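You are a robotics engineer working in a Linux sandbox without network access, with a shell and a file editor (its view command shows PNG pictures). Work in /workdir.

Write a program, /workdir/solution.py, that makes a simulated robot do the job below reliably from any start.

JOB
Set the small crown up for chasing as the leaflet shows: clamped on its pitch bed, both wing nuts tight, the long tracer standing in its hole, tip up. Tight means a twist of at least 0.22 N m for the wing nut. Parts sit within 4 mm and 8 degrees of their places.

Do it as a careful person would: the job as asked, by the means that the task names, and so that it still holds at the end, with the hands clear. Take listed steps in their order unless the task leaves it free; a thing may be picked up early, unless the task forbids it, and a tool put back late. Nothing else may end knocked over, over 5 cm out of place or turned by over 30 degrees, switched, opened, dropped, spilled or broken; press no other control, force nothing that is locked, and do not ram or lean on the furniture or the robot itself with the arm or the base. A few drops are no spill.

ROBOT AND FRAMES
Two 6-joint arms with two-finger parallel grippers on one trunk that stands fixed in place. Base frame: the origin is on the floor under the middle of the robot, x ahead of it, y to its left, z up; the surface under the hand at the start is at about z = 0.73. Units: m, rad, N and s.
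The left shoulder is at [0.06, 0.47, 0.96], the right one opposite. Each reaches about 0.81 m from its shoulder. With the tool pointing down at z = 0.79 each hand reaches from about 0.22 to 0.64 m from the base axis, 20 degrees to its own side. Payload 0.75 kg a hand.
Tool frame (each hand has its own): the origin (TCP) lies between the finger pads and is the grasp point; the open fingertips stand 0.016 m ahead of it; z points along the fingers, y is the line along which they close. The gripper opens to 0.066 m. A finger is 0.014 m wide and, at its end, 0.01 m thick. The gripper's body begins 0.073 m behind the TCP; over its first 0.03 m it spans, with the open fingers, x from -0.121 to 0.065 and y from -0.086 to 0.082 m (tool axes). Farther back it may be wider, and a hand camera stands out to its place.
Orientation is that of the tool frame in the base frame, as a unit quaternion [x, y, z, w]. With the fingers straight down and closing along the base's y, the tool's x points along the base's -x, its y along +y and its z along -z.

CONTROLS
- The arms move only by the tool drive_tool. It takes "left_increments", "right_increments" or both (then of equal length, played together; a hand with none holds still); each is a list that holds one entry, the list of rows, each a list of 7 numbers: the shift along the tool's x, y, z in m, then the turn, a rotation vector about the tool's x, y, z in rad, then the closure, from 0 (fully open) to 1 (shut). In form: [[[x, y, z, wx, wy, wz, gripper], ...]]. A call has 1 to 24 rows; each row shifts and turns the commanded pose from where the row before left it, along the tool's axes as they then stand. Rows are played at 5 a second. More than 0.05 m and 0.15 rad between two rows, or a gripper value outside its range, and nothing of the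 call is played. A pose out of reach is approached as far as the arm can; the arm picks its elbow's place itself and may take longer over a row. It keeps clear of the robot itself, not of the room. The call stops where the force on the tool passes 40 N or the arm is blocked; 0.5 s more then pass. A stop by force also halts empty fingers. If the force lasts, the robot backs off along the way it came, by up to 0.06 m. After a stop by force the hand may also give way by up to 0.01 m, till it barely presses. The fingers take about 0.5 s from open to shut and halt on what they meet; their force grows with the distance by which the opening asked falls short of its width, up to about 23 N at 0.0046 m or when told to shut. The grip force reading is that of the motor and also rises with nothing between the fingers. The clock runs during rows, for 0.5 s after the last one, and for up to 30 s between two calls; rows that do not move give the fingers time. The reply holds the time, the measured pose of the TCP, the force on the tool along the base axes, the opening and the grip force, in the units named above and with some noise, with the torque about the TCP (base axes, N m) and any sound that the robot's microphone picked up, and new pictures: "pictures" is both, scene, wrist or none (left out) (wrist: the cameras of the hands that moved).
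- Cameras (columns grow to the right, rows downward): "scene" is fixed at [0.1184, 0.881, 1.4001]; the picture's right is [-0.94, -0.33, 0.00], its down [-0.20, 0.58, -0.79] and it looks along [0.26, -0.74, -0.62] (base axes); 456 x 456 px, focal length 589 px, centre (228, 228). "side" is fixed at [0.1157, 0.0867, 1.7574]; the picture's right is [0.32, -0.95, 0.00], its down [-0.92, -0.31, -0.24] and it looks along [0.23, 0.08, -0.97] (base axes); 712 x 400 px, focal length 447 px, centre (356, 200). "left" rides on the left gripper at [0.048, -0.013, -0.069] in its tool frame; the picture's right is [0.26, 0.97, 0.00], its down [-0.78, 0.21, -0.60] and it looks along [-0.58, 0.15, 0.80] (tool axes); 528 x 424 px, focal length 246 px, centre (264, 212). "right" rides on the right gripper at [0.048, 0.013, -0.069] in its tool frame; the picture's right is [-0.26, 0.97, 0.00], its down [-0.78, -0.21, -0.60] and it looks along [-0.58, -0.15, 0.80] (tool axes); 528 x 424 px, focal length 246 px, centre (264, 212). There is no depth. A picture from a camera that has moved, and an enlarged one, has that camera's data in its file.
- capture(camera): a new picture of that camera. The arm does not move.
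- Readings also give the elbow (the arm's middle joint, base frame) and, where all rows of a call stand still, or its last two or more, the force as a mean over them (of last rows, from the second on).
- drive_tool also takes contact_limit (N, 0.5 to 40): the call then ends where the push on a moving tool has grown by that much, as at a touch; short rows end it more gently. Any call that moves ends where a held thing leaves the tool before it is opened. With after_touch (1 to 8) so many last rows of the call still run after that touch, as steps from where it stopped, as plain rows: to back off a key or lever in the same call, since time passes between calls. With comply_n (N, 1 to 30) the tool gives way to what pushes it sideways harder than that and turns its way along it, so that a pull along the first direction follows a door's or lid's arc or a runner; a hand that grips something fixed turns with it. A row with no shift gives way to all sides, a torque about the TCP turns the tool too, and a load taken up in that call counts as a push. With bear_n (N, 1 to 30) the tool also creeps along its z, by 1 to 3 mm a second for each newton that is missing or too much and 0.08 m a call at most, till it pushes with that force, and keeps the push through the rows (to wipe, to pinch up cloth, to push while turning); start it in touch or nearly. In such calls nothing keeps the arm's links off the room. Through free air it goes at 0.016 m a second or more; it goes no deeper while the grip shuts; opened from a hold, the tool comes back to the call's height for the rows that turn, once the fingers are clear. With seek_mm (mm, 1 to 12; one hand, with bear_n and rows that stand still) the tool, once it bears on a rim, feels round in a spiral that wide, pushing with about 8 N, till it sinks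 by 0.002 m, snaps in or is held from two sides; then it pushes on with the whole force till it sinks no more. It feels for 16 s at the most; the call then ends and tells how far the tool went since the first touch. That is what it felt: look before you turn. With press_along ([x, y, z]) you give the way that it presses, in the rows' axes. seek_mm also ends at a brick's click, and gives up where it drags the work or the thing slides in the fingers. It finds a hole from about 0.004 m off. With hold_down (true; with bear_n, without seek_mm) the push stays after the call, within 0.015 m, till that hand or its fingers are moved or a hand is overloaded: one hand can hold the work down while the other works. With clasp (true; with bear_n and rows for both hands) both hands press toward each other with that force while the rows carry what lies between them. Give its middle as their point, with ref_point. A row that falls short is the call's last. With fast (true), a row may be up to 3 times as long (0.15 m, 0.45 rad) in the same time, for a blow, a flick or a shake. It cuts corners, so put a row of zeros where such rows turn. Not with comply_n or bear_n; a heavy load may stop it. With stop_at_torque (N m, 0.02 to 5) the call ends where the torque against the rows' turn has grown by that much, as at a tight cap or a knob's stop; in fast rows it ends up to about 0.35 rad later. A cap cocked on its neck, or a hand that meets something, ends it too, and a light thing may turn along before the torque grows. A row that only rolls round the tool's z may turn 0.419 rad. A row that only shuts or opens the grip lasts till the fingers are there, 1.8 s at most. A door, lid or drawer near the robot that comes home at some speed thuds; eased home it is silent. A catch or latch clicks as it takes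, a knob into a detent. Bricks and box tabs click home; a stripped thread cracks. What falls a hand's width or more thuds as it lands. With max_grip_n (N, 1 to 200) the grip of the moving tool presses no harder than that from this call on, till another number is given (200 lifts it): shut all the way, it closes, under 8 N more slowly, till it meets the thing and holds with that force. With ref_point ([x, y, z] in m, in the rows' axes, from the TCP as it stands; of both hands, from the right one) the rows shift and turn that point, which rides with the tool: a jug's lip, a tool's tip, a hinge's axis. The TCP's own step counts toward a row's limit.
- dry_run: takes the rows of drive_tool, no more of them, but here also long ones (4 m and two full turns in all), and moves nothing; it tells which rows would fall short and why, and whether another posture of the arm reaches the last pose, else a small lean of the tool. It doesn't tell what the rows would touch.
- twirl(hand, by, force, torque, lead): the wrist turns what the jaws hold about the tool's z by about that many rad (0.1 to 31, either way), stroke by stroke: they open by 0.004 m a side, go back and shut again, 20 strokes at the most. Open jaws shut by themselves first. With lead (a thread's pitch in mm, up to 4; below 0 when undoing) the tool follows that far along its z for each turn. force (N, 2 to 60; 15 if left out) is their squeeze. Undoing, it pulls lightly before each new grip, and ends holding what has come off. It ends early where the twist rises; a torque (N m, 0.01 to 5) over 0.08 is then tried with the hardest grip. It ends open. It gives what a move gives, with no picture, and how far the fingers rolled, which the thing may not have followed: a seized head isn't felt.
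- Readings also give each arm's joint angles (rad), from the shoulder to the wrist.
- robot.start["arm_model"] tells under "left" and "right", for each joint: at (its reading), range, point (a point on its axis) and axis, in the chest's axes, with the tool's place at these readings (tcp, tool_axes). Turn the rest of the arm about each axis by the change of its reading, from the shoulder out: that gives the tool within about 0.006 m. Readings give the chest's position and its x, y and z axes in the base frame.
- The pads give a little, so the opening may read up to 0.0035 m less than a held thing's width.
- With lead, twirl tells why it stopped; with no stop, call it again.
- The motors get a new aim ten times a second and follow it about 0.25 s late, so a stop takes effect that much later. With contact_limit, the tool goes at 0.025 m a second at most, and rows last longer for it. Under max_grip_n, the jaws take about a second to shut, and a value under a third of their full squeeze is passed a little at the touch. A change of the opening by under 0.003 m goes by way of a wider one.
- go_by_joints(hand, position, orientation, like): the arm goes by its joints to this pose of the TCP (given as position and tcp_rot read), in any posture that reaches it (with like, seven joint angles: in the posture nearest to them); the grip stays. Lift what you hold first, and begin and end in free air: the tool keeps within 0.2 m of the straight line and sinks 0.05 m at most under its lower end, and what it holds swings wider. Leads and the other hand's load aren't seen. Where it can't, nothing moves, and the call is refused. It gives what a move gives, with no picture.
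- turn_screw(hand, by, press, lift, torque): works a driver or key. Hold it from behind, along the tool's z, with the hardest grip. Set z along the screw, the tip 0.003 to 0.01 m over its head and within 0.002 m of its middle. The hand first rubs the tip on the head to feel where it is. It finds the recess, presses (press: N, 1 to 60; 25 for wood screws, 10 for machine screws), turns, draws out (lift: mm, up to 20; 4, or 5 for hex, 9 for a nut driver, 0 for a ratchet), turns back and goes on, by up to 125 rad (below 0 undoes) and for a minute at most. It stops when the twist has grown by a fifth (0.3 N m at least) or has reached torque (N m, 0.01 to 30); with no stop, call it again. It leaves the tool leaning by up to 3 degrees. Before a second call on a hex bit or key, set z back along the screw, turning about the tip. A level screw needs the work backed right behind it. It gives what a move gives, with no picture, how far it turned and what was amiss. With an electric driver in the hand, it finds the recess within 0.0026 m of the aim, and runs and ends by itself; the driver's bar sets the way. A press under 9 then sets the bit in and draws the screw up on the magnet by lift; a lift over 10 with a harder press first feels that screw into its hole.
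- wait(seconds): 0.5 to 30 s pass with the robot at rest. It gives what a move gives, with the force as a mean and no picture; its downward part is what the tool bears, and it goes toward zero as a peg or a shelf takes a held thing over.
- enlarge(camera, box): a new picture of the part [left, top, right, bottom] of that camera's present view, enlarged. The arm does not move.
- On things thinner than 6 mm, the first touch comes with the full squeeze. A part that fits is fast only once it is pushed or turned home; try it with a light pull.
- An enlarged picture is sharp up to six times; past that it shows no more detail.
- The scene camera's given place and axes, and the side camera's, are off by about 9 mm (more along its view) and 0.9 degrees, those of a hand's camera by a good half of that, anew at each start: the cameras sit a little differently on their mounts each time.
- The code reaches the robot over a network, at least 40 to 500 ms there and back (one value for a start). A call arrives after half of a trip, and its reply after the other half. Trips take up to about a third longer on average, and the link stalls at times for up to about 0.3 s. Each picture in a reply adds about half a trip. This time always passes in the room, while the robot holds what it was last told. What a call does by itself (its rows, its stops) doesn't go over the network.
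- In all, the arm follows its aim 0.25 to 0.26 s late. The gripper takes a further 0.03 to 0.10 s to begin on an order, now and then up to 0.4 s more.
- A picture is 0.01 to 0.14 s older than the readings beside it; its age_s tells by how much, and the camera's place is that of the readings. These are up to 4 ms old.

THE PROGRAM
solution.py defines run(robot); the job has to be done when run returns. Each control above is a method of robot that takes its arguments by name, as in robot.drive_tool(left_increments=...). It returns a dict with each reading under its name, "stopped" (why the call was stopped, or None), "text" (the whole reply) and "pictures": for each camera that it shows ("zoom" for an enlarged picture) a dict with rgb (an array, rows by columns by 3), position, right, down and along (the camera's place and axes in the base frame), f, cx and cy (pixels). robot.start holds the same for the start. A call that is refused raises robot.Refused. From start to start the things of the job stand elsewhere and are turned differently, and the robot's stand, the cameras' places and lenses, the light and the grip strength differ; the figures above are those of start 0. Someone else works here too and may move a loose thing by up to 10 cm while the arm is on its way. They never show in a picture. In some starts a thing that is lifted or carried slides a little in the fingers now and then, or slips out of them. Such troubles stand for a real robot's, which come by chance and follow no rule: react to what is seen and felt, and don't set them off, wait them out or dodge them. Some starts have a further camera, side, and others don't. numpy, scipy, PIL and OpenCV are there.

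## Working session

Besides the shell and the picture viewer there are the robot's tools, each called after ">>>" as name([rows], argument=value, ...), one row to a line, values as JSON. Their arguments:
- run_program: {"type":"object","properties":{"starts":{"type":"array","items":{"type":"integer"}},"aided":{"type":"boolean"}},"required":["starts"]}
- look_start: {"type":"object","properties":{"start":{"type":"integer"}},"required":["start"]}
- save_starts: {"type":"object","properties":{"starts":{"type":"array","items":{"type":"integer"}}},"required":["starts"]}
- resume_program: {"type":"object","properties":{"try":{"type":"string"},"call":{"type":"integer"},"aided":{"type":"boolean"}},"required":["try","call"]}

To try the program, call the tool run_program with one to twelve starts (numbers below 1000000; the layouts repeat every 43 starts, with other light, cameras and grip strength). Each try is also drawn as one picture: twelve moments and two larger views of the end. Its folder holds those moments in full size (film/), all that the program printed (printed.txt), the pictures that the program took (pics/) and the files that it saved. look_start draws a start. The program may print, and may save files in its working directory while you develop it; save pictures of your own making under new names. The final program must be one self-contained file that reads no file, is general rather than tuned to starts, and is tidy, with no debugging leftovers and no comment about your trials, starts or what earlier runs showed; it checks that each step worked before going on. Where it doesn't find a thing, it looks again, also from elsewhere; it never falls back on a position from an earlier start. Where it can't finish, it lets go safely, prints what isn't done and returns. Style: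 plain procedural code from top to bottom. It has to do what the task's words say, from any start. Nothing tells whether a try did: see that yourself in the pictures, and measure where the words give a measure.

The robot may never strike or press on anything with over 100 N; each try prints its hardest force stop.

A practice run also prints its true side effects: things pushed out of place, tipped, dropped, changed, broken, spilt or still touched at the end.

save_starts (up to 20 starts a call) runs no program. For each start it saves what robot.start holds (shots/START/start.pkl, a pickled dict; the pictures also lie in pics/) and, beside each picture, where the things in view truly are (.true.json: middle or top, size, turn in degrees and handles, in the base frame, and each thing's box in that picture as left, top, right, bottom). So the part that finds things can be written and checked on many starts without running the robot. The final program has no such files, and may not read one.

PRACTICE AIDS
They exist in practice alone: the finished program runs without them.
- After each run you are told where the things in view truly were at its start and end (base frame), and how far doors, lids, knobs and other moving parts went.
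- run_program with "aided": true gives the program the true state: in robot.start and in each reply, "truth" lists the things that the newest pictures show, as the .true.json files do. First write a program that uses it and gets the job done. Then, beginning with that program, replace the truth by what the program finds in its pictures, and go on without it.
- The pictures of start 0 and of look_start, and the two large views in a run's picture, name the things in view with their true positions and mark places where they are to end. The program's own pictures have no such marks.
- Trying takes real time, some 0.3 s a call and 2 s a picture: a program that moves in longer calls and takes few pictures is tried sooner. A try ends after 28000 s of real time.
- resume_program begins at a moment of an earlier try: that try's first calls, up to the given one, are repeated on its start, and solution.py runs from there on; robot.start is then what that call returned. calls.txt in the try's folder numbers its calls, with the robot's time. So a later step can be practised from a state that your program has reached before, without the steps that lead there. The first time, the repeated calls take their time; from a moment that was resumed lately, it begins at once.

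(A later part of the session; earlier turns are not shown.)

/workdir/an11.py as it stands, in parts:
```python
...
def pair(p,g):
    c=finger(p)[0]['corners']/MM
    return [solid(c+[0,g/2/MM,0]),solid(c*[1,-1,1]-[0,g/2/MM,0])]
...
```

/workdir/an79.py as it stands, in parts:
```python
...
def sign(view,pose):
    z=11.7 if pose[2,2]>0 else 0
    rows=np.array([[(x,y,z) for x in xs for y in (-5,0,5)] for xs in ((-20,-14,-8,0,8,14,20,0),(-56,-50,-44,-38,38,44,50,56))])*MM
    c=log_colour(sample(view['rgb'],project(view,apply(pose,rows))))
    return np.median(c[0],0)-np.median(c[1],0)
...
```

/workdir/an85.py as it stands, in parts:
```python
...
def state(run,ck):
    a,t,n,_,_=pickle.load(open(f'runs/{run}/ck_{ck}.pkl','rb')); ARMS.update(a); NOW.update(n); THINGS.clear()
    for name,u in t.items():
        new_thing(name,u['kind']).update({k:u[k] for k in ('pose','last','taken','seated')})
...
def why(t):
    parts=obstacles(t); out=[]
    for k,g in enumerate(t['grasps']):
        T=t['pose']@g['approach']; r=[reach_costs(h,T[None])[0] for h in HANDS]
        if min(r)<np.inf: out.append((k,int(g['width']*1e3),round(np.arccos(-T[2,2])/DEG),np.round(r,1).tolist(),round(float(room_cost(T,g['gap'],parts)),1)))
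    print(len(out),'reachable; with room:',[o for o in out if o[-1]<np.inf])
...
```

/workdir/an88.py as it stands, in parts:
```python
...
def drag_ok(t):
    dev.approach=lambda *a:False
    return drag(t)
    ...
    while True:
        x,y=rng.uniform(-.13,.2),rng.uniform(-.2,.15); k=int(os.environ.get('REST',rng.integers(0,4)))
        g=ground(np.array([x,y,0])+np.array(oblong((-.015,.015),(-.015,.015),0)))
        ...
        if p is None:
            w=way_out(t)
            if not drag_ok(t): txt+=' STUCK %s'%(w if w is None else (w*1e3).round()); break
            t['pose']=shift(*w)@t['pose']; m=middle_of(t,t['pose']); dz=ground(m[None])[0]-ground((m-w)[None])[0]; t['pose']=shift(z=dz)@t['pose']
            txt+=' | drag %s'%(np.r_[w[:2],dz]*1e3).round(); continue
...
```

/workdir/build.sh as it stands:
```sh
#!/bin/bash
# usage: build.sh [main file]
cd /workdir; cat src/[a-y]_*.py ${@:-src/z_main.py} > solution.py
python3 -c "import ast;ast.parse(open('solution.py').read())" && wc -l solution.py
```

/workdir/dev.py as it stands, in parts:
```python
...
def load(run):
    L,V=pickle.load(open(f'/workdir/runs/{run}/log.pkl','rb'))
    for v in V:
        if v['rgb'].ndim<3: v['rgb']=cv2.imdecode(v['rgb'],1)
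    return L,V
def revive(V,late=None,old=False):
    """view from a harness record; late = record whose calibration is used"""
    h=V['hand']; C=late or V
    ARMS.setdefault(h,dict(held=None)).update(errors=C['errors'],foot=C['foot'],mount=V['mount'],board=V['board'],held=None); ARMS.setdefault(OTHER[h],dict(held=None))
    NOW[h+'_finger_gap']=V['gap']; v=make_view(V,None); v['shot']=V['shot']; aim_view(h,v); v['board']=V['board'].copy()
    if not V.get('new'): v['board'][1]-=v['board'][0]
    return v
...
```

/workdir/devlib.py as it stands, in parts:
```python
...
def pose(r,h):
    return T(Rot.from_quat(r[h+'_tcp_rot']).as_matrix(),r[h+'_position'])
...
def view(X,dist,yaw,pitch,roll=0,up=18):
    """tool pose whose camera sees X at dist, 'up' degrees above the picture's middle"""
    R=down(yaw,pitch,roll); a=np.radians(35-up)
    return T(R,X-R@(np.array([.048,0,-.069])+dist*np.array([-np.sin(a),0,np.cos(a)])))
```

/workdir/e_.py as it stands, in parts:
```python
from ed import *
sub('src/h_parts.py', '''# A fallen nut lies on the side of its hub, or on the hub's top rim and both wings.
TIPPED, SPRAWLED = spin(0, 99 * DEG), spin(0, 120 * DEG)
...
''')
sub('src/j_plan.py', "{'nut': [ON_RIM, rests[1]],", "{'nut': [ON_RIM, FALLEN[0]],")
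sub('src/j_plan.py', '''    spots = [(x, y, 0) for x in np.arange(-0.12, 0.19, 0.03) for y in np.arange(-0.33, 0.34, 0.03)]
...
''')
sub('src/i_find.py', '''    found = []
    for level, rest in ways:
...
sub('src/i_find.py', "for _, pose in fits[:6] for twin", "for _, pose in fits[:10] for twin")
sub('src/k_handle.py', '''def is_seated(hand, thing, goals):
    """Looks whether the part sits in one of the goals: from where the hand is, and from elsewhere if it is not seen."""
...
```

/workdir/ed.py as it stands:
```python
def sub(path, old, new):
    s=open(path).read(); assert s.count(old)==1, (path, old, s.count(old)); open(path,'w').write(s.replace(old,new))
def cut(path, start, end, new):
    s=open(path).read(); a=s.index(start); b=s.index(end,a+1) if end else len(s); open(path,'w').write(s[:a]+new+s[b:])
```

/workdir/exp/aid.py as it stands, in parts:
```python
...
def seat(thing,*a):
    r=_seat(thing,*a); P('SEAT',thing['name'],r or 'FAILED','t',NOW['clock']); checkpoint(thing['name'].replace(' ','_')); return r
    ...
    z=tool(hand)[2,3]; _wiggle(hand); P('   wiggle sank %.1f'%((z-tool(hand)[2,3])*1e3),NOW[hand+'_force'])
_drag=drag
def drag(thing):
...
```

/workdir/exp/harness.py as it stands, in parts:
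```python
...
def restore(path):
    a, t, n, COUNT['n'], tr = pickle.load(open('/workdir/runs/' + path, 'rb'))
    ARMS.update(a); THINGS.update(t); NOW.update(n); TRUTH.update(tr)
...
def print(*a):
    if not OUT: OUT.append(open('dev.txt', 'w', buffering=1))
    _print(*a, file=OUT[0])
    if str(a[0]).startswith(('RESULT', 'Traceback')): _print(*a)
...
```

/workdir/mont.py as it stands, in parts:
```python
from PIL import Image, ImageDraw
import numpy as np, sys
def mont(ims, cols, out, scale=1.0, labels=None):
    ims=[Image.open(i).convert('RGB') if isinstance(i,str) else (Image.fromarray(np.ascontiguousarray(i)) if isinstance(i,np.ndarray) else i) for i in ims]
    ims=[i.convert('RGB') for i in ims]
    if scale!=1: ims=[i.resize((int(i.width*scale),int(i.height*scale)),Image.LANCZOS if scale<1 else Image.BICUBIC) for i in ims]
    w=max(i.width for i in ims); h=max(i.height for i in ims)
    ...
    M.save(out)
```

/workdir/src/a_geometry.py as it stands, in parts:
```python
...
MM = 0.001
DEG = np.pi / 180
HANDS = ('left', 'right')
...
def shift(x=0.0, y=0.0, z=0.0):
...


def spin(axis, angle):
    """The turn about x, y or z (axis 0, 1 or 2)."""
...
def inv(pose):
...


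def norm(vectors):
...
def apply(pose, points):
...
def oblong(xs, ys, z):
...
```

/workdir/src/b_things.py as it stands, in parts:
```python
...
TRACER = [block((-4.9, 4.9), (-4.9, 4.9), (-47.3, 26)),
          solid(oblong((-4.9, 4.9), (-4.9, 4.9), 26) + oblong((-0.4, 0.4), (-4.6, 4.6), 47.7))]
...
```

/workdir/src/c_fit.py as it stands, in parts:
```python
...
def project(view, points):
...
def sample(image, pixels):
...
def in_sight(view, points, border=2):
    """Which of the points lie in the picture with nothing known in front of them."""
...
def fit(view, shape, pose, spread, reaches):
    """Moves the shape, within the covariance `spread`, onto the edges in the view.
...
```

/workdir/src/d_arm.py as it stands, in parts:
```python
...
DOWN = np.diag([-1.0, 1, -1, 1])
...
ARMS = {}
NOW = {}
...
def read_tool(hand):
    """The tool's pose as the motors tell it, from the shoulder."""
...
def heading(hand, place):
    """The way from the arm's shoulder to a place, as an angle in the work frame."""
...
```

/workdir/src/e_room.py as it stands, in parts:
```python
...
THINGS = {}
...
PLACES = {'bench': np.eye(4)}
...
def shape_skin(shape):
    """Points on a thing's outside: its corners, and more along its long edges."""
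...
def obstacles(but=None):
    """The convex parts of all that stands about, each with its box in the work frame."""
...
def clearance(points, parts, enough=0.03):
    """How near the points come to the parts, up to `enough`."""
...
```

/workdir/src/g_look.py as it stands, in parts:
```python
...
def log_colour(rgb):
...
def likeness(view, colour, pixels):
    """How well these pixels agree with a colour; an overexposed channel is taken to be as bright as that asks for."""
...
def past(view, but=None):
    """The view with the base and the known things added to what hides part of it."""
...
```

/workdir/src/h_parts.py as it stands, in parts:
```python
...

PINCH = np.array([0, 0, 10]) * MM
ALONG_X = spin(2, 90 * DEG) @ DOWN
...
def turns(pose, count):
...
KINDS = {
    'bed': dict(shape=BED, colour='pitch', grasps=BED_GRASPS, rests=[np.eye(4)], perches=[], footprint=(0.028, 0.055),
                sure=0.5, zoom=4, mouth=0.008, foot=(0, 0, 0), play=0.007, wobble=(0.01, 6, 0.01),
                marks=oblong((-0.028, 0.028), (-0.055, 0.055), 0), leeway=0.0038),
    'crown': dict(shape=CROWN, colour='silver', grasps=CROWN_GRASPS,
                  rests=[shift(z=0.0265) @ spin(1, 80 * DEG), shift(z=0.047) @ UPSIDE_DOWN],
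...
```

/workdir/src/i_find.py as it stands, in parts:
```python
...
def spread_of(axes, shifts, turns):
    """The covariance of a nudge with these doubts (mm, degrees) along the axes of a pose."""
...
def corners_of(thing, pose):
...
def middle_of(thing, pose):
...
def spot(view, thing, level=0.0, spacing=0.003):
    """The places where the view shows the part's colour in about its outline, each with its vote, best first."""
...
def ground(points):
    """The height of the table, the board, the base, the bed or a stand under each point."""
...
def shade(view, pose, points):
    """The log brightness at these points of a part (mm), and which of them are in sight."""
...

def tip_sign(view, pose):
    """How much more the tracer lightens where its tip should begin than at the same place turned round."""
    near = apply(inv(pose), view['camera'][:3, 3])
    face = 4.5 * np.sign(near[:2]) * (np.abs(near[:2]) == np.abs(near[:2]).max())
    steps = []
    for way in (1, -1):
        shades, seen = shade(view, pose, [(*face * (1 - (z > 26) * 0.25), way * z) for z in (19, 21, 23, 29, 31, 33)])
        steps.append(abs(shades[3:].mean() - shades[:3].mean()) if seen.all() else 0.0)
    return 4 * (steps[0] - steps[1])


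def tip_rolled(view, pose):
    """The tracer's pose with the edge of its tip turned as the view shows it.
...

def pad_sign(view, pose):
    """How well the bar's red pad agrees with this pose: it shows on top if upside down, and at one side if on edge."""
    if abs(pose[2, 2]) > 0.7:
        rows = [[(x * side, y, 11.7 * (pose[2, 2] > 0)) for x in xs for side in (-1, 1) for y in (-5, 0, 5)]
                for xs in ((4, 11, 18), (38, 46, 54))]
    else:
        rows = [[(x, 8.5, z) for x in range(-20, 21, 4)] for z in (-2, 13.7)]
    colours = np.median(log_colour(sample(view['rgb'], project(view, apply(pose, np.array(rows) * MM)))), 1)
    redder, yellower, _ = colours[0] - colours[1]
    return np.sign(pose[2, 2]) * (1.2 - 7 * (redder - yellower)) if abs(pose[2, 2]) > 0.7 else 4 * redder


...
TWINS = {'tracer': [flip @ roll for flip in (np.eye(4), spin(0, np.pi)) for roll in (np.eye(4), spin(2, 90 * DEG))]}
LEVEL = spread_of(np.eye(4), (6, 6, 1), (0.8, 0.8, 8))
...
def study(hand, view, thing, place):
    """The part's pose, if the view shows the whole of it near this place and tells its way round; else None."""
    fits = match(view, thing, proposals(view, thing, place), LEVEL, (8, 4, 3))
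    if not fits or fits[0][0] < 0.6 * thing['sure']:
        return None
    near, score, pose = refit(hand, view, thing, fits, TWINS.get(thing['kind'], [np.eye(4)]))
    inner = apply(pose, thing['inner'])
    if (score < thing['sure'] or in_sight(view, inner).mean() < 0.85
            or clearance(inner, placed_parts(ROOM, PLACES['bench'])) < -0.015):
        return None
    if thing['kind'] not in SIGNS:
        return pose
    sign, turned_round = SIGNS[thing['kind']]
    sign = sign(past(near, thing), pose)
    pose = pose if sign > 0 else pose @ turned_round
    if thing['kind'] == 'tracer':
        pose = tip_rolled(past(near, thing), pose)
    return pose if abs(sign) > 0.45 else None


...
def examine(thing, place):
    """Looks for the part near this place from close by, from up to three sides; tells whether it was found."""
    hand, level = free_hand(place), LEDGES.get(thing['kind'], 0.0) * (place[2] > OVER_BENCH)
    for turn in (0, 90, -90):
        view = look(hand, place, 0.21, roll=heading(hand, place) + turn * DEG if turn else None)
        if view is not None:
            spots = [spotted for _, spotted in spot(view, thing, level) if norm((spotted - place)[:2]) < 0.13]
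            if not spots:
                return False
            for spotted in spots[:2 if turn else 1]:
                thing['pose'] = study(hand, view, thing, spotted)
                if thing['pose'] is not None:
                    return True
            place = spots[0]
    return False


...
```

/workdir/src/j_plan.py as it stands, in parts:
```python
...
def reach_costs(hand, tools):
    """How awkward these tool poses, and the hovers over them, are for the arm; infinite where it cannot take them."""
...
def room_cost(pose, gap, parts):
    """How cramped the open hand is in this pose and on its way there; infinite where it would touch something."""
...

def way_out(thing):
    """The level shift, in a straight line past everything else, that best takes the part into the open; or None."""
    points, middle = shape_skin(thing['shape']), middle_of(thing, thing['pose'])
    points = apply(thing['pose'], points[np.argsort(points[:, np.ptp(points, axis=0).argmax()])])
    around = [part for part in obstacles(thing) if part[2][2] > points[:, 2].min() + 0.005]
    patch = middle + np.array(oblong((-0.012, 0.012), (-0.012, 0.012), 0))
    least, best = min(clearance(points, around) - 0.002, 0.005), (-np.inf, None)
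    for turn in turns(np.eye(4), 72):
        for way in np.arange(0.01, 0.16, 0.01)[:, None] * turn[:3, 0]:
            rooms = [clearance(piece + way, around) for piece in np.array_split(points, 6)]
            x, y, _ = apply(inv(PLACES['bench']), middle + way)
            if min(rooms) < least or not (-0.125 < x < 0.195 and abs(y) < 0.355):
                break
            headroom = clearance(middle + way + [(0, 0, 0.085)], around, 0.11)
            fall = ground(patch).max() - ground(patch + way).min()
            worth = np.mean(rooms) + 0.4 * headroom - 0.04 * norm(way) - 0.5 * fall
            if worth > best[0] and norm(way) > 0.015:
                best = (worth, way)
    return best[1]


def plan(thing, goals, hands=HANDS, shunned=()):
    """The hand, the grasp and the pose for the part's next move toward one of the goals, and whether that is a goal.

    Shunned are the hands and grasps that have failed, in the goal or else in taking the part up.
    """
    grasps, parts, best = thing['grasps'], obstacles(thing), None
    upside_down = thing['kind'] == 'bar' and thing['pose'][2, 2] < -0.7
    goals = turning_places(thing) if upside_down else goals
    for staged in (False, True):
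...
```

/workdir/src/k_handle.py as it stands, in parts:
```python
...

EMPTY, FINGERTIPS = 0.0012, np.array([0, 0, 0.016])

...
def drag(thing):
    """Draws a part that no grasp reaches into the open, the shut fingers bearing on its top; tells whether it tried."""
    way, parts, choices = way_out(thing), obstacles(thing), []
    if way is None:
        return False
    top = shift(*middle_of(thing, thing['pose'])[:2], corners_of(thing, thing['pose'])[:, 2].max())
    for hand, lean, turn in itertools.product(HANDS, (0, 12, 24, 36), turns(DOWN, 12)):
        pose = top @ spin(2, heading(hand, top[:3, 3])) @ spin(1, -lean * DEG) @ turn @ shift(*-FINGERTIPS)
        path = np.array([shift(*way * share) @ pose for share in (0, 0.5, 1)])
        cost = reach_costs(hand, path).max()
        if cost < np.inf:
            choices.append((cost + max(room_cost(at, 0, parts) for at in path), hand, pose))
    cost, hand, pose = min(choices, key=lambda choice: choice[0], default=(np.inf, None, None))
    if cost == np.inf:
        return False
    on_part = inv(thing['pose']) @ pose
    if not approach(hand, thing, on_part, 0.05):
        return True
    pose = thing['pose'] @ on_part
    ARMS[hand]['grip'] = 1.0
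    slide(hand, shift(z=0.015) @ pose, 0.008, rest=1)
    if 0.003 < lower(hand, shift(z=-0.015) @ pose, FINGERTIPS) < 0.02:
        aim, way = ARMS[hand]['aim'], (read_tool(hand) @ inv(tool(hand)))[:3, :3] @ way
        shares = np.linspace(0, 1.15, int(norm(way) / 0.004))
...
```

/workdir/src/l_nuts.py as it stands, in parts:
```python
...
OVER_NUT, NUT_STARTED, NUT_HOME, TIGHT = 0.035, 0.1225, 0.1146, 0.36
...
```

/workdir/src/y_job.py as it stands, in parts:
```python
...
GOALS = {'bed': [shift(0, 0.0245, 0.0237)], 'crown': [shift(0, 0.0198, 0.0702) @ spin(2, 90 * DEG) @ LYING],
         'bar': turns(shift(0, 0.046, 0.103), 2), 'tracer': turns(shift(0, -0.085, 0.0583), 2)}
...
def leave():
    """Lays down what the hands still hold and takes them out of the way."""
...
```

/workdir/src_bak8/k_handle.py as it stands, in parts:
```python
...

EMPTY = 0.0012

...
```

View /workdir/pics/m1.png

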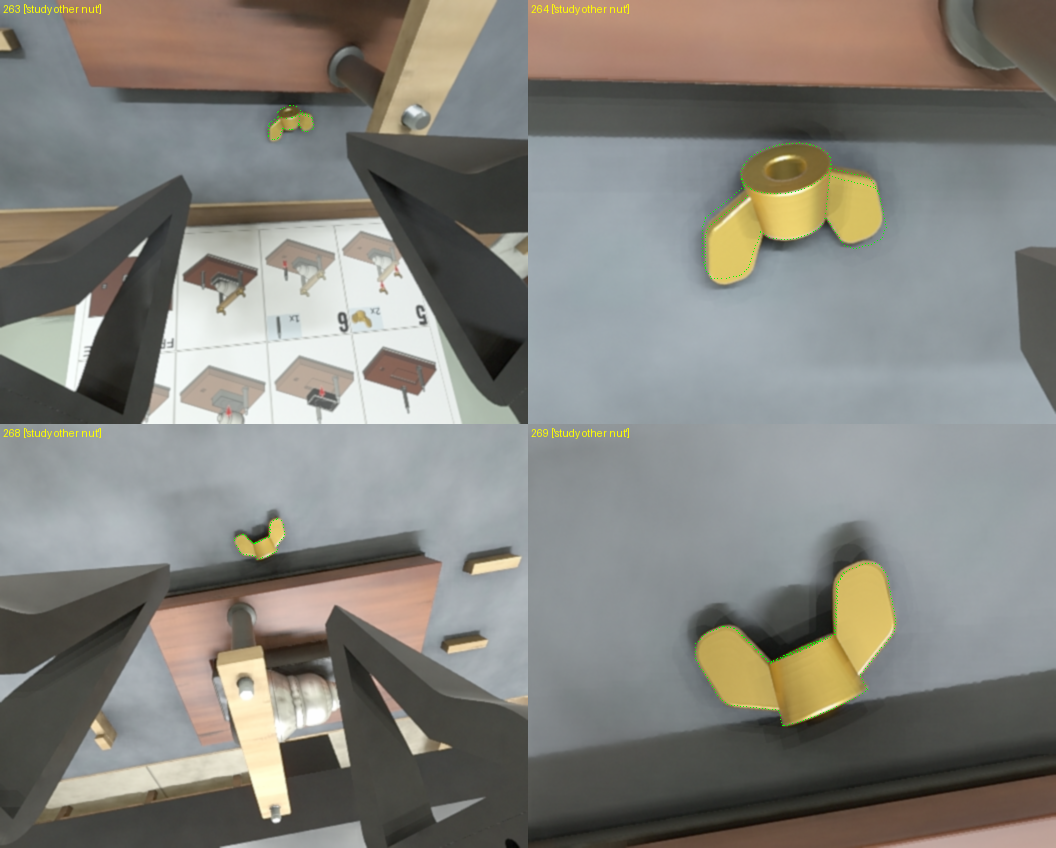

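View /workdir/pics/m.png

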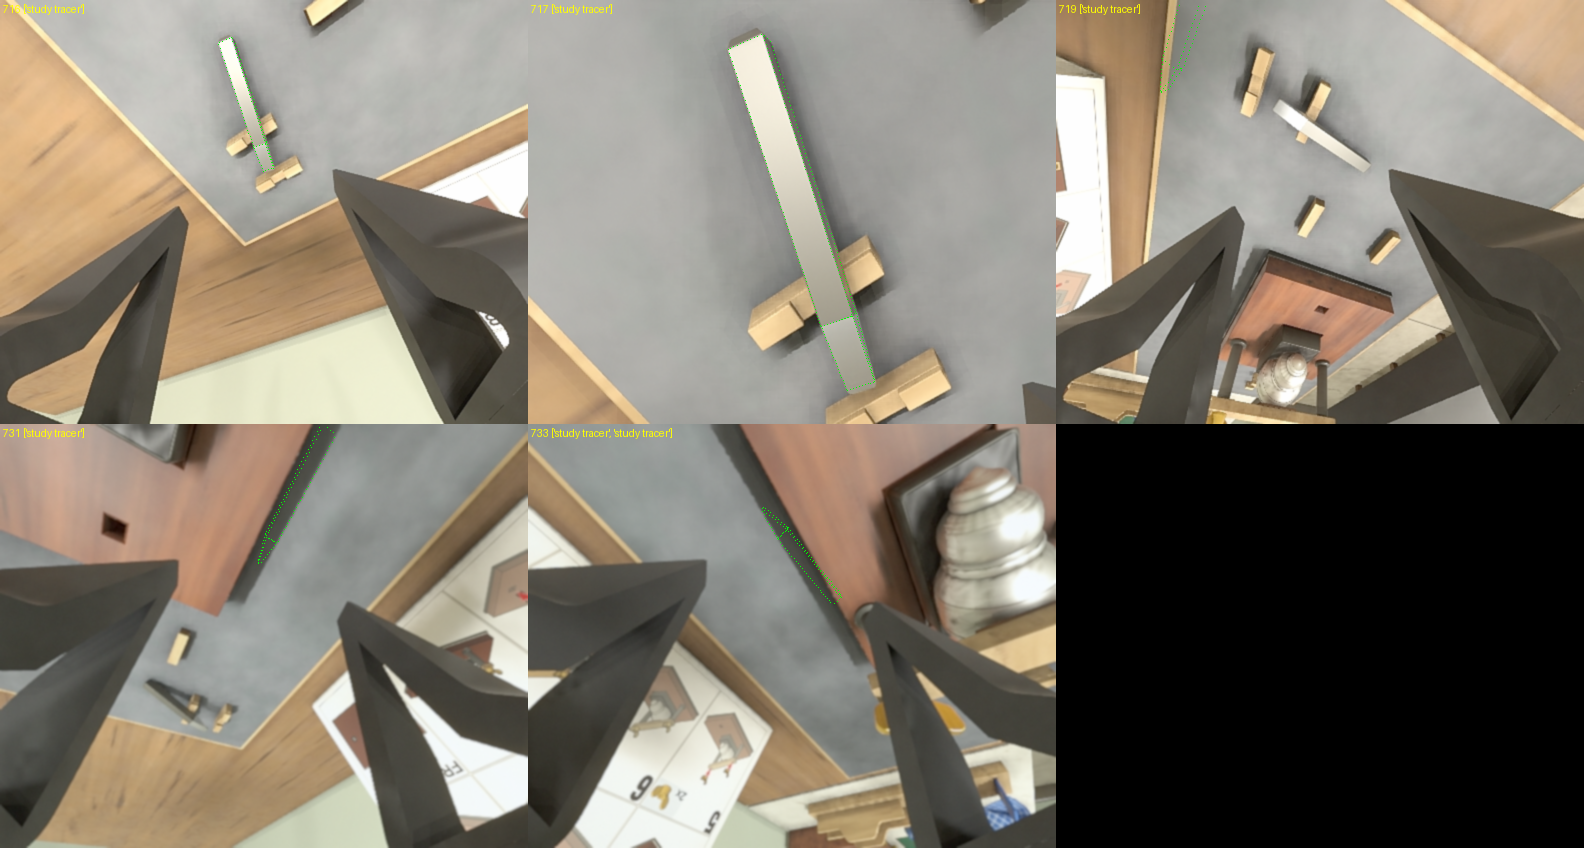

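```bash
cd /workdir; grep -n -B2 -A32 "^def likeness" src/*.py | cut -d- -f3- | cut -c1-130; cat > an91.py <<'E'
from dev import *
D=pickle.load(open('tr.pkl','rb'))
L,V=load('063_start1033'); v=[v for v in V if v['n']==717][-1]; D.append(('study','063_1033',717,v,v['fit'][1]))
out=[]
def tips(w,p):
    poses=[fit(w,TRACER,p@t,LEVEL,(12,6,4,3))[0] for t in TWINS['tracer']]
    return [fit(w,TRACER[1:],at,spread_of(at,(.5,.5,3),(2,2,2)),(12,6,3))[1] for at in poses]
for k,r,n,v,p in D:
    if k!='study': continue
    w=revive(v); s=np.array(tips(w,p)); a=s[:,0]; b=s.mean(1)
    out.append((round(a[:2].max()-a[2:].max(),2),round(b[:2].max()-b[2:].max(),2),round(float(tip_sign(w,p)),2),r,n))
print(np.percentile([o[:3] for o in out],[0,2,5,10,25,50,75,100],axis=0).T)
for o in sorted(out)[:10]+[out[-1]]: print(*o)
E
OMP_NUM_THREADS=1 timeout 570 python3 an91.py
```

```text
src/g_look.py:16:def likeness(view, colour, pixels):
    """How well these pixels agree with a colour; an overexposed channel is taken to be as bright as that asks for."""
    middle, width = COLOURS[colour]
    redness, yellowness, _ = view['board'] + middle
    rgb = sample(view['rgb'], pixels)
    burnt = (rgb > 246) & ((rgb[..., 2:] <= 246) | (colour == 'silver'))
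    for channel, step in ((1, redness + yellowness), (0, redness)):
        expected = (rgb[..., channel + 1] + 8) * np.exp(step) - 8
        rgb[..., channel] = np.maximum(rgb[..., channel], expected * burnt[..., channel])
    return np.exp(-(((log_colour(rgb) - view['board'] - middle) / width) ** 4).sum(-1))


def grid(xs, ys, z, spacing):
    x, y = np.meshgrid(np.arange(*xs, spacing), np.arange(*ys, spacing), indexing='ij')
    return np.stack([x, y, np.full(x.shape, z)], -1)


def balance(hand, view):
    """Notes the board's colour in this view, or keeps the last one where little of the board is seen."""
    points = apply(PLACES['bench'], grid((-0.14, 0.21), (-0.36, 0.36), 0, 0.008).reshape(-1, 3))
    points = points[in_sight(past(view), points)]
    board = ARMS[hand].setdefault('board', np.array([-0.025, 0.015, 4.83]))
    if len(points) > 30:
        colours = log_colour(sample(view['rgb'], project(view, points)[None]))[0]
        for width in ((0.1, 0.12, 0.6), (0.03, 0.04, 0.5)):
            near = colours[(np.abs(colours - board) < width).all(1)]
            board = np.median(near, 0) if len(near) > 25 else board
    ARMS[hand]['board'] = view['board'] = board


def aim_view(hand, view):
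    """Gives the view its camera's true pose, and the fingers that hide part of it."""
    view['camera'] = true_camera(hand, view['shot'], ARMS[hand]['errors'])
[[-0.26 -0.01  0.    0.02  0.04  0.12  0.22  0.51]
 [-0.2  -0.02 -0.01  0.01  0.04  0.11  0.23  0.48]
 [ 0.31  1.31  1.36  1.78  2.14  2.22  2.29  2.51]]
-0.26 -0.2 2.37 060_start188 830
-0.04 -0.06 2.17 061_start1000 61
-0.01 -0.01 2.28 050_start167 63
-0.0 -0.02 2.3 050_start133 61
0.0 -0.01 2.29 050_start162 61
-0.0 0.02 2.26 059_start181 726
0.01 -0.01 2.22 055_start165 71
0.01 -0.01 2.25 055_start150 61
0.01 0.02 2.16 051_start132 71
0.01 0.03 2.33 050_start170 68
0.19 0.18 0.31 063_1033 717
```

```bash
cd /workdir; sed -n 1,15p src/g_look.py; cat > an92.py <<'E'
from dev import *
from an85 import state
L,V=load('063_start1033'); v=[v for v in V if v['n']==717][-1]; pose=v['fit'][1]
state('063_start1033','tight_nut'); t=THINGS['tracer']; t['pose']=None; PLACES['bench']=np.eye(4)
print(pose)
for v in V:
    if v['n']<700 or v['f']>300: continue
    w=revive(v); pts=apply(pose,np.array([(-4,0,z) for z in (-40,-20,0,20)])*MM)
    if in_sight(w,pts).all():
        c=log_colour(sample(w['rgb'],project(w,pts)[None]))[0]-w['board']
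        sp=[round(float(a),2) for a,p in spot(w,t) if norm((p-pose[:3,3])[:2])<.04]
        print(v['n'],round(norm(w['camera'][:3,3]-pose[:3,3]),2),c.mean(0).round(2),c[:,2].round(1),likeness(w,'steel',project(w,pts)[None]).round(1),sp)
E
OMP_NUM_THREADS=1 timeout 570 python3 an92.py
```

```text
# ---------------------------------------------------------------- looking

# Colours against the board's, as the middle and half width of redness, yellowness and log brightness.
COLOURS = {'red': ((0.52, -0.25, -0.3), (0.19, 0.2, 1.2)), 'wood': ((0.205, 0.155, 0.15), (0.07, 0.075, 1.0)),
           'brass': ((0.25, 0.72, -0.3), (0.32, 0.47, 1.4)), 'silver': ((0.05, 0.08, 0.7), (0.07, 0.085, 1.0)),
           'pitch': ((0.05, 0.04, -1.1), (0.055, 0.075, 1.15)), 'steel': ((0.045, 0.095, -0.3), (0.07, 0.08, 0.9))}


def log_colour(rgb):
    red, green, blue = np.moveaxis(np.log(rgb + 8), -1, 0)
    return np.stack([red - green, 2 * green - red - blue, (red + green + blue) / 3], -1)


[[ 0.256  0.219  0.942  0.091]
 [ 0.01   0.973 -0.229 -0.276]
 [-0.967  0.068  0.247  0.01 ]
 [ 0.     0.     0.     1.   ]]
704 0.21 [0.01 0.02 0.41] [0.2 0.4 0.5 0.5] [[0.7 0.5 0.4 0. ]] []
709 0.69 [ 0.06  0.09 -0.77] [-0.8 -0.8 -0.8 -0.7] [[0.9 0.9 0.9 0.2]] []
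712 0.34 [ 0.04  0.06 -0.06] [ 0.3  0.1 -0.3 -0.4] [[0.6 0.7 1.  0.8]] [0.48, 0.27]
714 0.32 [0.03 0.04 0.27] [0.5 0.4 0.2 0. ] [[0.2 0.5 0.7 0.9]] [0.46]
716 0.2 [0.03 0.04 0.25] [ 0.5  0.4  0.2 -0. ] [[0.4 0.3 0.8 0.9]] [0.48]
719 0.2 [0.02 0.03 0.37] [0.3 0.4 0.4 0.4] [[0.7 0.5 0.3 0.1]] []
722 0.22 [0.03 0.03 0.23] [0.1 0.1 0.2 0.5] [[0.9 0.8 0.7 0. ]] [0.36]
731 0.34 [ 0.05  0.09 -0.93] [-1.  -1.  -1.  -0.8] [[0.7 0.7 0.7 0.2]] [0.57]
742 0.37 [ 0.05  0.08 -0.63] [-0.3 -0.6 -0.9 -0.7] [[0.9 1.  0.8 0.3]] [0.37]
752 0.44 [ 0.06  0.1  -0.98] [-1.  -1.  -1.  -0.9] [[0.7 0.7 0.7 0.4]] [0.5]
754 0.32 [0.02 0.03 0.38] [0.1 0.3 0.4 0.7] [[0.9 0.7 0.5 0. ]] []
762 0.37 [ 0.07  0.11 -0.72] [-0.3 -0.9 -0.9 -0.8] [[1.  0.8 0.8 0. ]] [0.59]
768 0.48 [ 0.07  0.08 -0.87] [-0.9 -0.9 -0.9 -0.7] [[0.8 0.8 0.9 0.2]] []
777 0.38 [ 0.08  0.11 -0.84] [-0.8 -0.9 -0.8 -0.8] [[0.9 0.8 0.2 0.1]] [0.47]
793 0.38 [ 0.07  0.07 -1.  ] [-1.  -1.  -1.  -0.9] [[0.6 0.6 0.7 0.3]] [0.49]
796 0.32 [0.04 0.05 0.16] [ 0.4  0.3  0.1 -0.1] [[0.5 0.5 1.  0.9]] [0.61, 0.31]
802 0.39 [ 0.06  0.09 -0.53] [-0.2 -0.5 -0.7 -0.8] [[1.  1.  0.9 0. ]] [0.59, 0.34]
815 0.54 [ 0.06  0.07 -0.53] [-0.4 -0.5 -0.6 -0.6] [[1.  1.  1.  0.4]] [0.55]
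818 0.42 [ 0.06  0.08 -0.51] [-0.2 -0.4 -0.6 -0.8] [[1.  1.  1.  0.4]] [0.61, 0.41]
824 0.35 [ 0.04  0.05 -0.04] [ 0.2  0.1 -0.2 -0.3] [[0.7 0.8 0.9 1. ]] [0.58, 0.31]
835 0.38 [ 0.06  0.1  -0.87] [-0.9 -0.9 -0.9 -0.8] [[0.8 0.8 0.8 0.2]] [0.46]
839 0.48 [ 0.06  0.08 -0.82] [-1.  -0.9 -0.8 -0.6] [[0.7 0.8 0.9 0. ]] []
841 0.48 [ 0.07  0.08 -0.8 ] [-1.  -0.9 -0.7 -0.6] [[0.7 0.8 0.9 0. ]] []
844 0.36 [ 0.03  0.08 -0.09] [ 0.1 -0.  -0.1 -0.2] [[1. 1. 1. 1.]] [0.51, 0.35]
847 0.63 [ 0.06  0.1  -0.75] [-0.9 -0.8 -0.7 -0.6] [[0.8 0.9 0.9 0. ]] []
853 0.75 [ 0.05  0.05 -0.75] [-0.9 -0.9 -0.7 -0.5] [[0.8 0.3 0.8 0.5]] []
855 0.44 [ 0.05  0.08 -0.51] [-0.4 -0.5 -0.6 -0.7] [[1.  1.  1.  0.8]] [0.59]
858 0.32 [0.04 0.05 0.15] [0.2 0.2 0.1 0. ] [[0.8 0.8 0.9 0.9]] [0.44]
867 0.52 [ 0.06  0.07 -0.8 ] [-0.8 -0.8 -0.8 -0.8] [[0.9 0.9 0.9 0.3]] [0.45]
871 0.7 [ 0.07  0.06 -0.78] [-1.  -0.9 -0.7 -0.5] [[0.5 0.8 0.9 0. ]] []
882 0.5 [ 0.06  0.08 -0.86] [-1.1 -0.9 -0.8 -0.7] [[0.5 0.8 0.9 0.1]] []
884 0.44 [ 0.07  0.09 -0.96] [-1.2 -1.  -0.9 -0.8] [[0.4 0.7 0.8 0. ]] []
```

```bash
cd /workdir; cat exp/harness.py exp/r165.py; grep CK runs/063_start1033/dev.txt runs/063_start1025/dev.txt
```

```text
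# ================= dev harness
import pickle, time, os, traceback, warnings
warnings.simplefilter('ignore')
np.set_printoptions(precision=2, suppress=True, linewidth=200)
LOG = []; COUNT = {'n': 0}; VIEWS = []; TRUTH = {}
_call = call
def call(control, **a):
    r = _call(control, **a); COUNT['n'] += 1
    LOG.append((control, a, {k: v for k, v in r.items() if k != 'pictures'}))
    if r.get('stopped'): print('  [%d %s] STOP' % (COUNT['n'], control), r['stopped'])
    if r.get('truth'): TRUTH['last'] = r['truth']
    return r
_read_view = read_view
def read_view(hand, picture):
    v = _read_view(hand, picture)
    VIEWS.append(dict(new=1, hand=hand, n=COUNT['n'], rgb=picture['rgb'], f=picture['f'], cx=picture['cx'], cy=picture['cy'], shot=v['shot'], gap=NOW[hand + '_finger_gap'], errors=ARMS[hand]['errors'].copy(), foot=ARMS[hand]['foot'].copy(), board=v['board'], mount=ARMS[hand]['mount'],
        things={k: (None if t['pose'] is None else t['pose'].copy()) for k, t in THINGS.items()}, truth=TRUTH.get('last'),
        held=None if ARMS[hand]['held'] is None else (ARMS[hand]['held']['name'], ARMS[hand]['held']['in_hand'].copy())))
    return v
def checkpoint(name):
    pickle.dump((ARMS, THINGS, {k: v for k, v in NOW.items() if k != 'pictures'}, COUNT['n'], TRUTH), open(f'ck_{name}.pkl', 'wb'))
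    print('CK', name, 'call', COUNT['n'])
def restore(path):
    a, t, n, COUNT['n'], tr = pickle.load(open('/workdir/runs/' + path, 'rb'))
    ARMS.update(a); THINGS.update(t); NOW.update(n); TRUTH.update(tr)
def fmt(pose):
    return '%s %s' % ((pose[:3, 3] * 1e3).round(1), Rotation.from_matrix(pose[:3, :3]).as_euler('xyz', degrees=True).round(1))
def show(hand, tag=''):
    print(tag, '#%d t%.0f' % (COUNT['n'], NOW['clock']), fmt(tool(hand) @ inv(DOWN)), 'F', NOW[hand + '_force'], 'T', NOW[hand + '_torque'], 'gap', NOW[hand + '_finger_gap'], NOW[hand + '_gripper_force'])
_print = print; OUT = []
def print(*a):
    if not OUT: OUT.append(open('dev.txt', 'w', buffering=1))
    _print(*a, file=OUT[0])
    if str(a[0]).startswith(('RESULT', 'Traceback')): _print(*a)
def run(robot):
    ROBOT['robot'] = robot
    if robot.start.get('truth'): TRUTH['start'] = TRUTH['last'] = robot.start['truth']
    try:
        main(robot)
    except Exception:
        print(traceback.format_exc())
    for v in VIEWS: v['rgb'] = cv2.imencode('.png', v['rgb'])[1]
    pickle.dump((LOG, VIEWS), open('log.pkl', 'wb'))
def main(robot):
    restore('051_start165/ck_crown.pkl'); NOW.update(robot.start)
    for t in THINGS.values(): t.update(KINDS[t['kind']])
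    bar=THINGS['bar']; arm=ARMS['right']; arm.update(aim=read_tool('right'),adrift=True)
    L,V=pickle.load(open('/workdir/runs/051_start165/log.pkl','rb'))
    if NOW['clock']>320:
        bar.update(taken=bar['pose'],pose=None,last=np.array([.033,-.097,.015])); arm['grip']=0.0
    else:
        v=[v for v in V if v['n']==166][-1]
        bar.update(taken=bar['pose'],pose=None,in_hand=v['held'][1],grasp=bar['grasps'][35]); arm.update(held=bar,grip=1.0,errors=v['errors'])
        check_held('right'); show('right'); print('lift',lift('right',.0305)); show('right')
        if still_held('right'): put_down('right')
        else: print(is_seated('right',bar,GOALS['bar']))
    print('RESULT', seat(bar, GOALS['bar'])); leave()
runs/063_start1033/dev.txt:CK ready call 61
runs/063_start1033/dev.txt:CK bed call 96
runs/063_start1033/dev.txt:CK crown call 129
runs/063_start1033/dev.txt:CK bar call 196
runs/063_start1033/dev.txt:CK nut call 264
runs/063_start1033/dev.txt:CK tight_nut call 431
runs/063_start1033/dev.txt:CK other_nut call 497
runs/063_start1033/dev.txt:CK tight_other_nut call 661
runs/063_start1033/dev.txt:CK tight_nut call 680
runs/063_start1033/dev.txt:CK tracer call 890
runs/063_start1025/dev.txt:CK ready call 63
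runs/063_start1025/dev.txt:CK bed call 96
runs/063_start1025/dev.txt:CK crown call 202
runs/063_start1025/dev.txt:CK bar call 243
runs/063_start1025/dev.txt:CK other_nut call 269
```

```bash
cd /workdir; python3 - <<'E'
from ed import *
cut('src/i_find.py','def tip_sign(','def pad_sign(','''def tip_fit(view, pose):
    """How well the edges of the tracer's tip alone agree with the view, and its pose, in the better of its two rolls.

    Rolled by half a turn it is the same thing; its grasps are written for its x down or its y up.
    """
    poses = [fit(view, TRACER, rolled, LEVEL, (12, 6, 4, 3))[0] for rolled in turns(pose, 4)[:2]]
    shares = [fit(view, TRACER[1:], at, spread_of(at, (0.5, 0.5, 3), (2, 2, 2)), (12, 6, 3))[1][0] for at in poses]
    return max(shares), max(turns(poses[np.argmax(shares)], 2), key=lambda rolled: rolled[2, 1] - rolled[2, 0])


def tip_sign(view, pose):
    """How much better the tracer's shading and edges show its tip at this end than at the other."""
    signs = []
    for way in (pose, pose @ spin(0, np.pi)):
        near = apply(inv(way), view['camera'][:3, 3])
        face = 4.5 * np.sign(near[:2]) * (np.abs(near[:2]) == np.abs(near[:2]).max())
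        shades, seen = shade(view, way, [(*face * (1 - (z > 26) * 0.25), z) for z in (19, 21, 23, 29, 31, 33)])
        signs.append(4 * abs(shades[3:].mean() - shades[:3].mean()) * seen.all() + 2.5 * tip_fit(view, way)[0])
    return signs[0] - signs[1]


''')
sub('src/i_find.py',"pose = tip_rolled(past(near, thing), pose)","pose = tip_fit(past(near, thing), pose)[1]")
sub('src/i_find.py','''            if not spots:
                return False
            for spotted in spots[:2 if turn else 1]:
''','''            spots = spots or [place]
            for spotted in spots[:2 if turn else 1]:
''')
E
cat > an93.py <<'E'
from an85 import *
state('063_start1025','other_nut'); t=THINGS['other nut']; parts=obstacles(t); print(ARMS['left']['foot'][:3,3],ARMS['right']['foot'][:3,3])
why(t)
top=shift(*middle_of(t,t['pose'])[:2],corners_of(t,t['pose'])[:,2].max())
for hand in HANDS:
  for az in range(0,360,30):
    row=[]
    for lean in (0,12,24,36,48,58):
        P=np.array([top@spin(2,az*DEG)@spin(1,-lean*DEG)@turn@shift(*-FINGERTIPS) for turn in turns(DOWN,12)])
        c=reach_costs(hand,P); r=[room_cost(p,0,parts) for p in P[c<np.inf]]
        row.append('%d/%d'%(np.isfinite(r).sum(),len(r)))
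    print(hand,az,row)
E
OMP_NUM_THREADS=1 timeout 570 python3 an93.py; grep -n -A12 "^def hand_skin" src/*.py | cut -d- -f3-; sed -n 28,40p src/b_things.py
```

```text
[-0.254  0.5    0.215] [-0.309 -0.466  0.215]
111 reachable; with room: []
left 0 ['0/0', '0/11', '0/11', '0/11', '0/10', '0/11']
left 30 ['0/0', '0/0', '0/0', '0/0', '0/0', '0/0']
left 60 ['0/0', '0/0', '0/0', '0/0', '0/0', '0/0']
left 90 ['0/0', '0/0', '0/0', '0/0', '0/0', '0/0']
left 120 ['0/0', '0/0', '0/0', '0/0', '0/0', '0/0']
left 150 ['0/0', '0/0', '0/0', '0/0', '0/0', '0/0']
left 180 ['0/0', '0/0', '0/0', '0/0', '0/0', '0/0']
left 210 ['0/0', '0/0', '0/0', '0/0', '0/0', '0/0']
left 240 ['0/0', '0/0', '2/11', '5/11', '0/0', '0/0']
left 270 ['0/0', '0/11', '0/11', '0/11', '4/11', '1/11']
left 300 ['0/0', '0/11', '0/11', '0/11', '0/0', '0/11']
left 330 ['0/0', '0/11', '0/11', '0/11', '0/0', '0/11']
right 0 ['0/0', '0/0', '0/0', '0/10', '0/11', '0/10']
right 30 ['0/0', '0/0', '0/11', '0/10', '0/11', '0/11']
right 60 ['0/0', '0/0', '1/11', '2/11', '0/0', '0/11']
right 90 ['0/0', '0/0', '6/11', '11/11', '1/11', '1/11']
right 120 ['0/0', '0/0', '0/0', '0/0', '0/0', '0/0']
right 150 ['0/0', '0/0', '0/0', '0/0', '0/0', '0/0']
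right 180 ['0/0', '0/0', '0/0', '0/0', '0/0', '0/0']
right 210 ['0/0', '0/0', '0/0', '0/0', '0/0', '0/0']
right 240 ['0/0', '0/0', '0/0', '0/0', '0/0', '0/0']
right 270 ['0/0', '0/0', '0/0', '0/0', '0/0', '0/0']
right 300 ['0/0', '0/0', '0/0', '0/0', '0/0', '0/0']
right 330 ['0/0', '0/0', '0/0', '0/0', '0/0', '0/0']
src/e_room.py:39:def hand_skin(gap):
    return np.vstack([BODY_SKIN, FINGER_SKIN + (0, gap / 2, 0), FINGER_SKIN * (1, -1, 1) - (0, gap / 2, 0)])


def shape_skin(shape):
    """Points on a thing's outside: its corners, and more along its long edges."""
    points = [part['corners'][::1 + len(part['corners']) // 40] for part in shape if part['faces'] is not None]
    for edge in np.concatenate([part['edges'] for part in shape]):
        if norm(edge[1] - edge[0]) > 0.02:
            points.append(np.linspace(edge[0], edge[1], int(norm(edge[1] - edge[0]) / 0.008)))
    return np.vstack(points)


STANDS += [block((x - 4, x + 4), (-307, -263), (0, 18)) for x in (107, 152)]
STANDS += [block((-75, -5), (y - 5, y + 5), (0, 20)) for y in (228.5, 279)]

FINGER = [[(x, y, z) for z, xs, ys in sections for x in xs for y in ys] for sections in (
    ((16, (-1.3, 8.7), (0, 1.4)), (-28, (-19, 16), (3, 21))),
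    ((-28, (-19, 16), (3, 22)), (-58, (-31, 26), (4, 27))))]
FINGERS = [[solid(np.array(piece) * (1, side, 1)) for piece in FINGER] for side in (-1, 1)]


def fingers_at(pose, gap):
    return [(shape, pose @ shift(y=side * gap / 2)) for side, shape in zip((-1, 1), FINGERS)]
```

```bash
cd /workdir; python3 - <<'E'
from ed import *
cut('src/j_plan.py','def way_out(','def plan(','''def ways_out(thing):
    """The level shifts, in straight lines past everything else, that take the part into the open; the best first."""
    points, middle = shape_skin(thing['shape']), middle_of(thing, thing['pose'])
    points = apply(thing['pose'], points[np.argsort(points[:, np.ptp(points, axis=0).argmax()])])
    around = [part for part in obstacles(thing) if part[2][2] > points[:, 2].min() + 0.005]
    patch = middle + np.array(oblong((-0.012, 0.012), (-0.012, 0.012), 0))
    least, ways = min(clearance(points, around) - 0.002, 0.005), []
    for turn in turns(np.eye(4), 72):
        for way in np.arange(0.01, 0.16, 0.01)[:, None] * turn[:3, 0]:
            rooms = [clearance(piece + way, around) for piece in np.array_split(points, 6)]
            x, y, _ = apply(inv(PLACES['bench']), middle + way)
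            if min(rooms) < least or not (-0.125 < x < 0.195 and abs(y) < 0.355):
                break
            headroom = clearance(middle + way + [(0, 0, 0.085)], around, 0.11)
            fall = ground(patch).max() - ground(patch + way).min()
            ways.append((np.mean(rooms) + 0.4 * headroom - 0.04 * norm(way) - 0.5 * fall, way))
    return [way for _, way in sorted(ways, key=lambda pair: -pair[0]) if norm(way) > 0.015]


def plan_drag(thing):
    """The hand, its pose on the part's top and the shift that best draw the part into the open; or None."""
    top = shift(*middle_of(thing, thing['pose'])[:2], corners_of(thing, thing['pose'])[:, 2].max())
    parts, starts = obstacles(thing), []

    def cost(hand, pose):
        reach = reach_costs(hand, pose[None])[0]
        return reach + room_cost(pose, 0, parts) if reach < np.inf else reach

    for hand, side, lean in itertools.product(HANDS, (0, -22, 22, -45, 45), (0, 12, 24, 36)):
        leaning = top @ spin(2, heading(hand, top[:3, 3]) + side * DEG) @ spin(1, -lean * DEG)
        starts += [(hand, pose @ shift(*-FINGERTIPS)) for pose in turns(leaning @ DOWN, 12) if lean or not side]
    starts = [start for start in starts if cost(*start) < np.inf]
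    for way in ways_out(thing):
        ends = [(hand, pose) for hand, pose in starts if cost(hand, shift(*way) @ pose) < np.inf]
        costs = [max(cost(hand, shift(*way * share) @ pose) for share in (0, 0.5, 1)) for hand, pose in ends]
        if min(costs, default=np.inf) < np.inf:
            return *ends[np.argmin(costs)], way
    return None


''')
cut('src/k_handle.py',"    way, parts, choices = way_out(thing)","    on_part = inv(thing['pose']) @ pose",'''    move = plan_drag(thing)
    if move is None:
        return False
    hand, pose, way = move
''')
sub('src/k_handle.py',"EMPTY, FINGERTIPS = 0.0012, np.array([0, 0, 0.016])","EMPTY = 0.0012")
sub('src/h_parts.py',"PINCH = np.array([0, 0, 10]) * MM","PINCH, FINGERTIPS = np.array([0, 0, 10]) * MM, np.array([0, 0, 16]) * MM")
cut('exp/aid.py','_drag=drag',None,'''_pd=plan_drag
def plan_drag(thing):
    t0=time.time(); r=_pd(thing); P(' DRAG',thing['name'],(middle_of(thing,thing['pose'])*1e3).round(),r and (r[0],(r[2]*1e3).round(),round(np.arccos(-r[1][2,2])/DEG)),'%.0fs'%(time.time()-t0)); return r
''')
s=open('an88.py').read()
s=s.replace("""            w=way_out(t)
            if not drag_ok(t): txt+=' STUCK %s'%(w if w is None else (w*1e3).round()); break
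""","""            t1=time.time(); r=plan_drag(t); txt+=' (%.0fs)'%(time.time()-t1)
            if not r: txt+=' STUCK'; break
            w=r[2]
""").replace("x,y=rng.uniform(-.13,.2),rng.uniform(-.2,.15)","x,y=rng.uniform(-.13,.14),rng.uniform(-.13,.13)")
open('an88.py','w').write(s)
E
python3 --version; awk 'length>120{print FILENAME": "FNR}' src/*.py
(OMP_NUM_THREADS=1 timeout 560 python3 an88.py 11 $(seq 0 13) > o1.txt 2>&1 &) ; OMP_NUM_THREADS=1 timeout 560 python3 an88.py 12 $(seq 14 27) > o2.txt 2>&1; sleep 5; cat o1.txt o2.txt
```

```text
Python 3.13.15
0 [0.367, 0.202] rest1 [ 30. -69.  41.] | l w40R t19 | l w40 t0 DONE 11s
1 [0.367, 0.102] rest3 [104. -97.  22.] (7s) | drag [ 75. 106.   0.] | l w40R t180 | l w40R t99 | l w40R t19 | l w40 t0 DONE 75s
2 [0.367, 0.002] rest3 [139. -10.  22.] | r w20R t180 | r w40R t99 | r w40R t19 | l w40 t0 DONE 63s
3 [0.417, 0.052] rest2 [-121.   90.   12.] | l w40R t99 | l w40R t19 | l w40 t0 DONE 22s
4 [0.367, 0.002] rest1 [-47. -47.  41.] | r w20R t99 | r w40R t19 | l w40 t0 DONE 25s
5 [0.417, 0.002] rest0 [-123.   88.    0.] | l w17 t0 DONE 0s
6 [0.417, 0.052] rest0 [ 32. 103.  32.] | l w40 t0 DONE 0s
7 [0.367, 0.002] rest0 [100. -74.   0.] (5s) | drag [80.  7.  0.] | r w40 t0 DONE 19s
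8 [0.417, 0.002] rest1 [134. 115.   9.] | l w20R t99 | l w40R t19 | l w40 t0 DONE 25s
9 [0.417, -0.048] rest3 [-12. -48.  54.] | r w40R t180 | r w40R t99 | r w40R t19 | r w40 t0 DONE 54s
10 [0.367, 0.002] rest2 [-112.  -25.   12.] (6s) | drag [-21. -21.   0.] | l w40R t99 | l w40R t19 | l w40 t0 DONE 46s
11 [0.417, 0.052] rest2 [57. 73. 44.] (5s) | drag [ 34. 126. -32.] | l w40R t99 | l w40R t19 | l w40 t0 DONE 41s
12 [0.417, 0.052] rest2 [-120.  -37.   12.] (7s) | drag [  -0. -150.    0.] | r w40R t99 | l w40R t19 | l w40 t0 DONE 49s
13 [0.417, 0.002] rest0 [ 42. -46.  32.] | r w40 t0 | l w40 t0 DONE 6s
14 [0.367, 0.202] rest0 [-36. -70.  32.] | l w17 t0 DONE 0s
15 [0.417, -0.048] rest3 [  16. -102.   54.] | r w40R t180 | r w40R t99 | r w40R t19 | r w40 t0 DONE 51s
16 [0.467, 0.102] rest1 [-60. -81.  41.] | l w40R t19 | l w40 t0 DONE 12s
17 [0.367, 0.002] rest3 [126. 110.  22.] | l w20R t180 | l w40R t99 | l w40R t19 | l w40 t0 DONE 50s
18 [0.417, -0.048] rest3 [123.  39.  22.] (5s) | drag [ 56. -21.   0.] (4s) | drag [ 0. 20.  0.] (3s) | drag [ -0. -20.   0.] (4s) | drag [ 0. 20.  0.] (4s) | drag [ -0. -20.   0.] (4s) | drag [ 0. 20.  0.] (3s) | drag [ -0. -20.   0.] 138s
19 [0.367, 0.002] rest3 [-20. -73.  54.] | r w20R t180 | r w40R t99 | r w40R t19 | l w40 t0 DONE 63s
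20 [0.467, 0.102] rest1 [126. 115.   9.] | l w20R t99 | l w40R t19 | l w40 t0 DONE 26s
21 [0.367, 0.002] rest3 [113.   0.  22.] (7s) | drag [68. 18.  0.] | r w20R t180 | r w40R t99 | r w40R t19 | l w40 t0 DONE 90s
22 [0.417, 0.052] rest1 [118.  83.   9.] (6s) | drag [  0. 150.   0.] | l w40R t99 | l w40R t19 | l w40 t0 DONE 38s
23 [0.367, -0.098] rest3 [-65. 102.  54.] | r w20R t180 | r w40R t99 | r w40R t19 | r w40 t0 DONE 58s
24 [0.467, 0.102] rest0 [-112.  -75.    0.] | l w17 t0 DONE 0s
25 [0.417, -0.048] rest0 [ 56. -49.  32.] | r w17 t0 DONE 0s
26 [0.367, 0.002] rest0 [-108.   97.    0.] | l w3R t0 | l w40 t0 DONE 16s
```

```bash
cd /workdir; python3 - <<'E'
from ed import *
sub('src/j_plan.py','''            ways.append((np.mean(rooms) + 0.4 * headroom - 0.04 * norm(way) - 0.5 * fall, way))
''','''            too_far = max(min(norm((middle + way - arm['foot'][:3, 3])[:2]) for arm in ARMS.values()) - 0.62, 0)
            ways.append((np.mean(rooms) + 0.4 * headroom - 0.04 * norm(way) - 0.5 * (fall + too_far), way))
''')
E
cat > exp/r1025.py <<'E'
def main(robot):
    if NOW.update(robot.start) or NOW['clock']<700:
        restore('063_start1025/ck_other_nut.pkl'); name='other nut'; goals=turns(shift(.068,.046,NUT_STARTED),24)
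    else:
        restore('063_start1033/ck_tight_nut.pkl'); name='tracer'; goals=GOALS[name]
        t=THINGS[name]; t.update(taken=t['pose'],pose=None,last=np.array([.092,-.273,.015]))
    NOW.update(robot.start)
    for t in THINGS.values(): t.update(KINDS[t['kind']])
    for h in HANDS: ARMS[h].update(aim=read_tool(h),adrift=True)
    print('RESULT', seat(THINGS[name], goals)); leave()
E
./build.sh exp/harness.py exp/aid.py exp/r1025.py
```

```text
2262 solution.py
```

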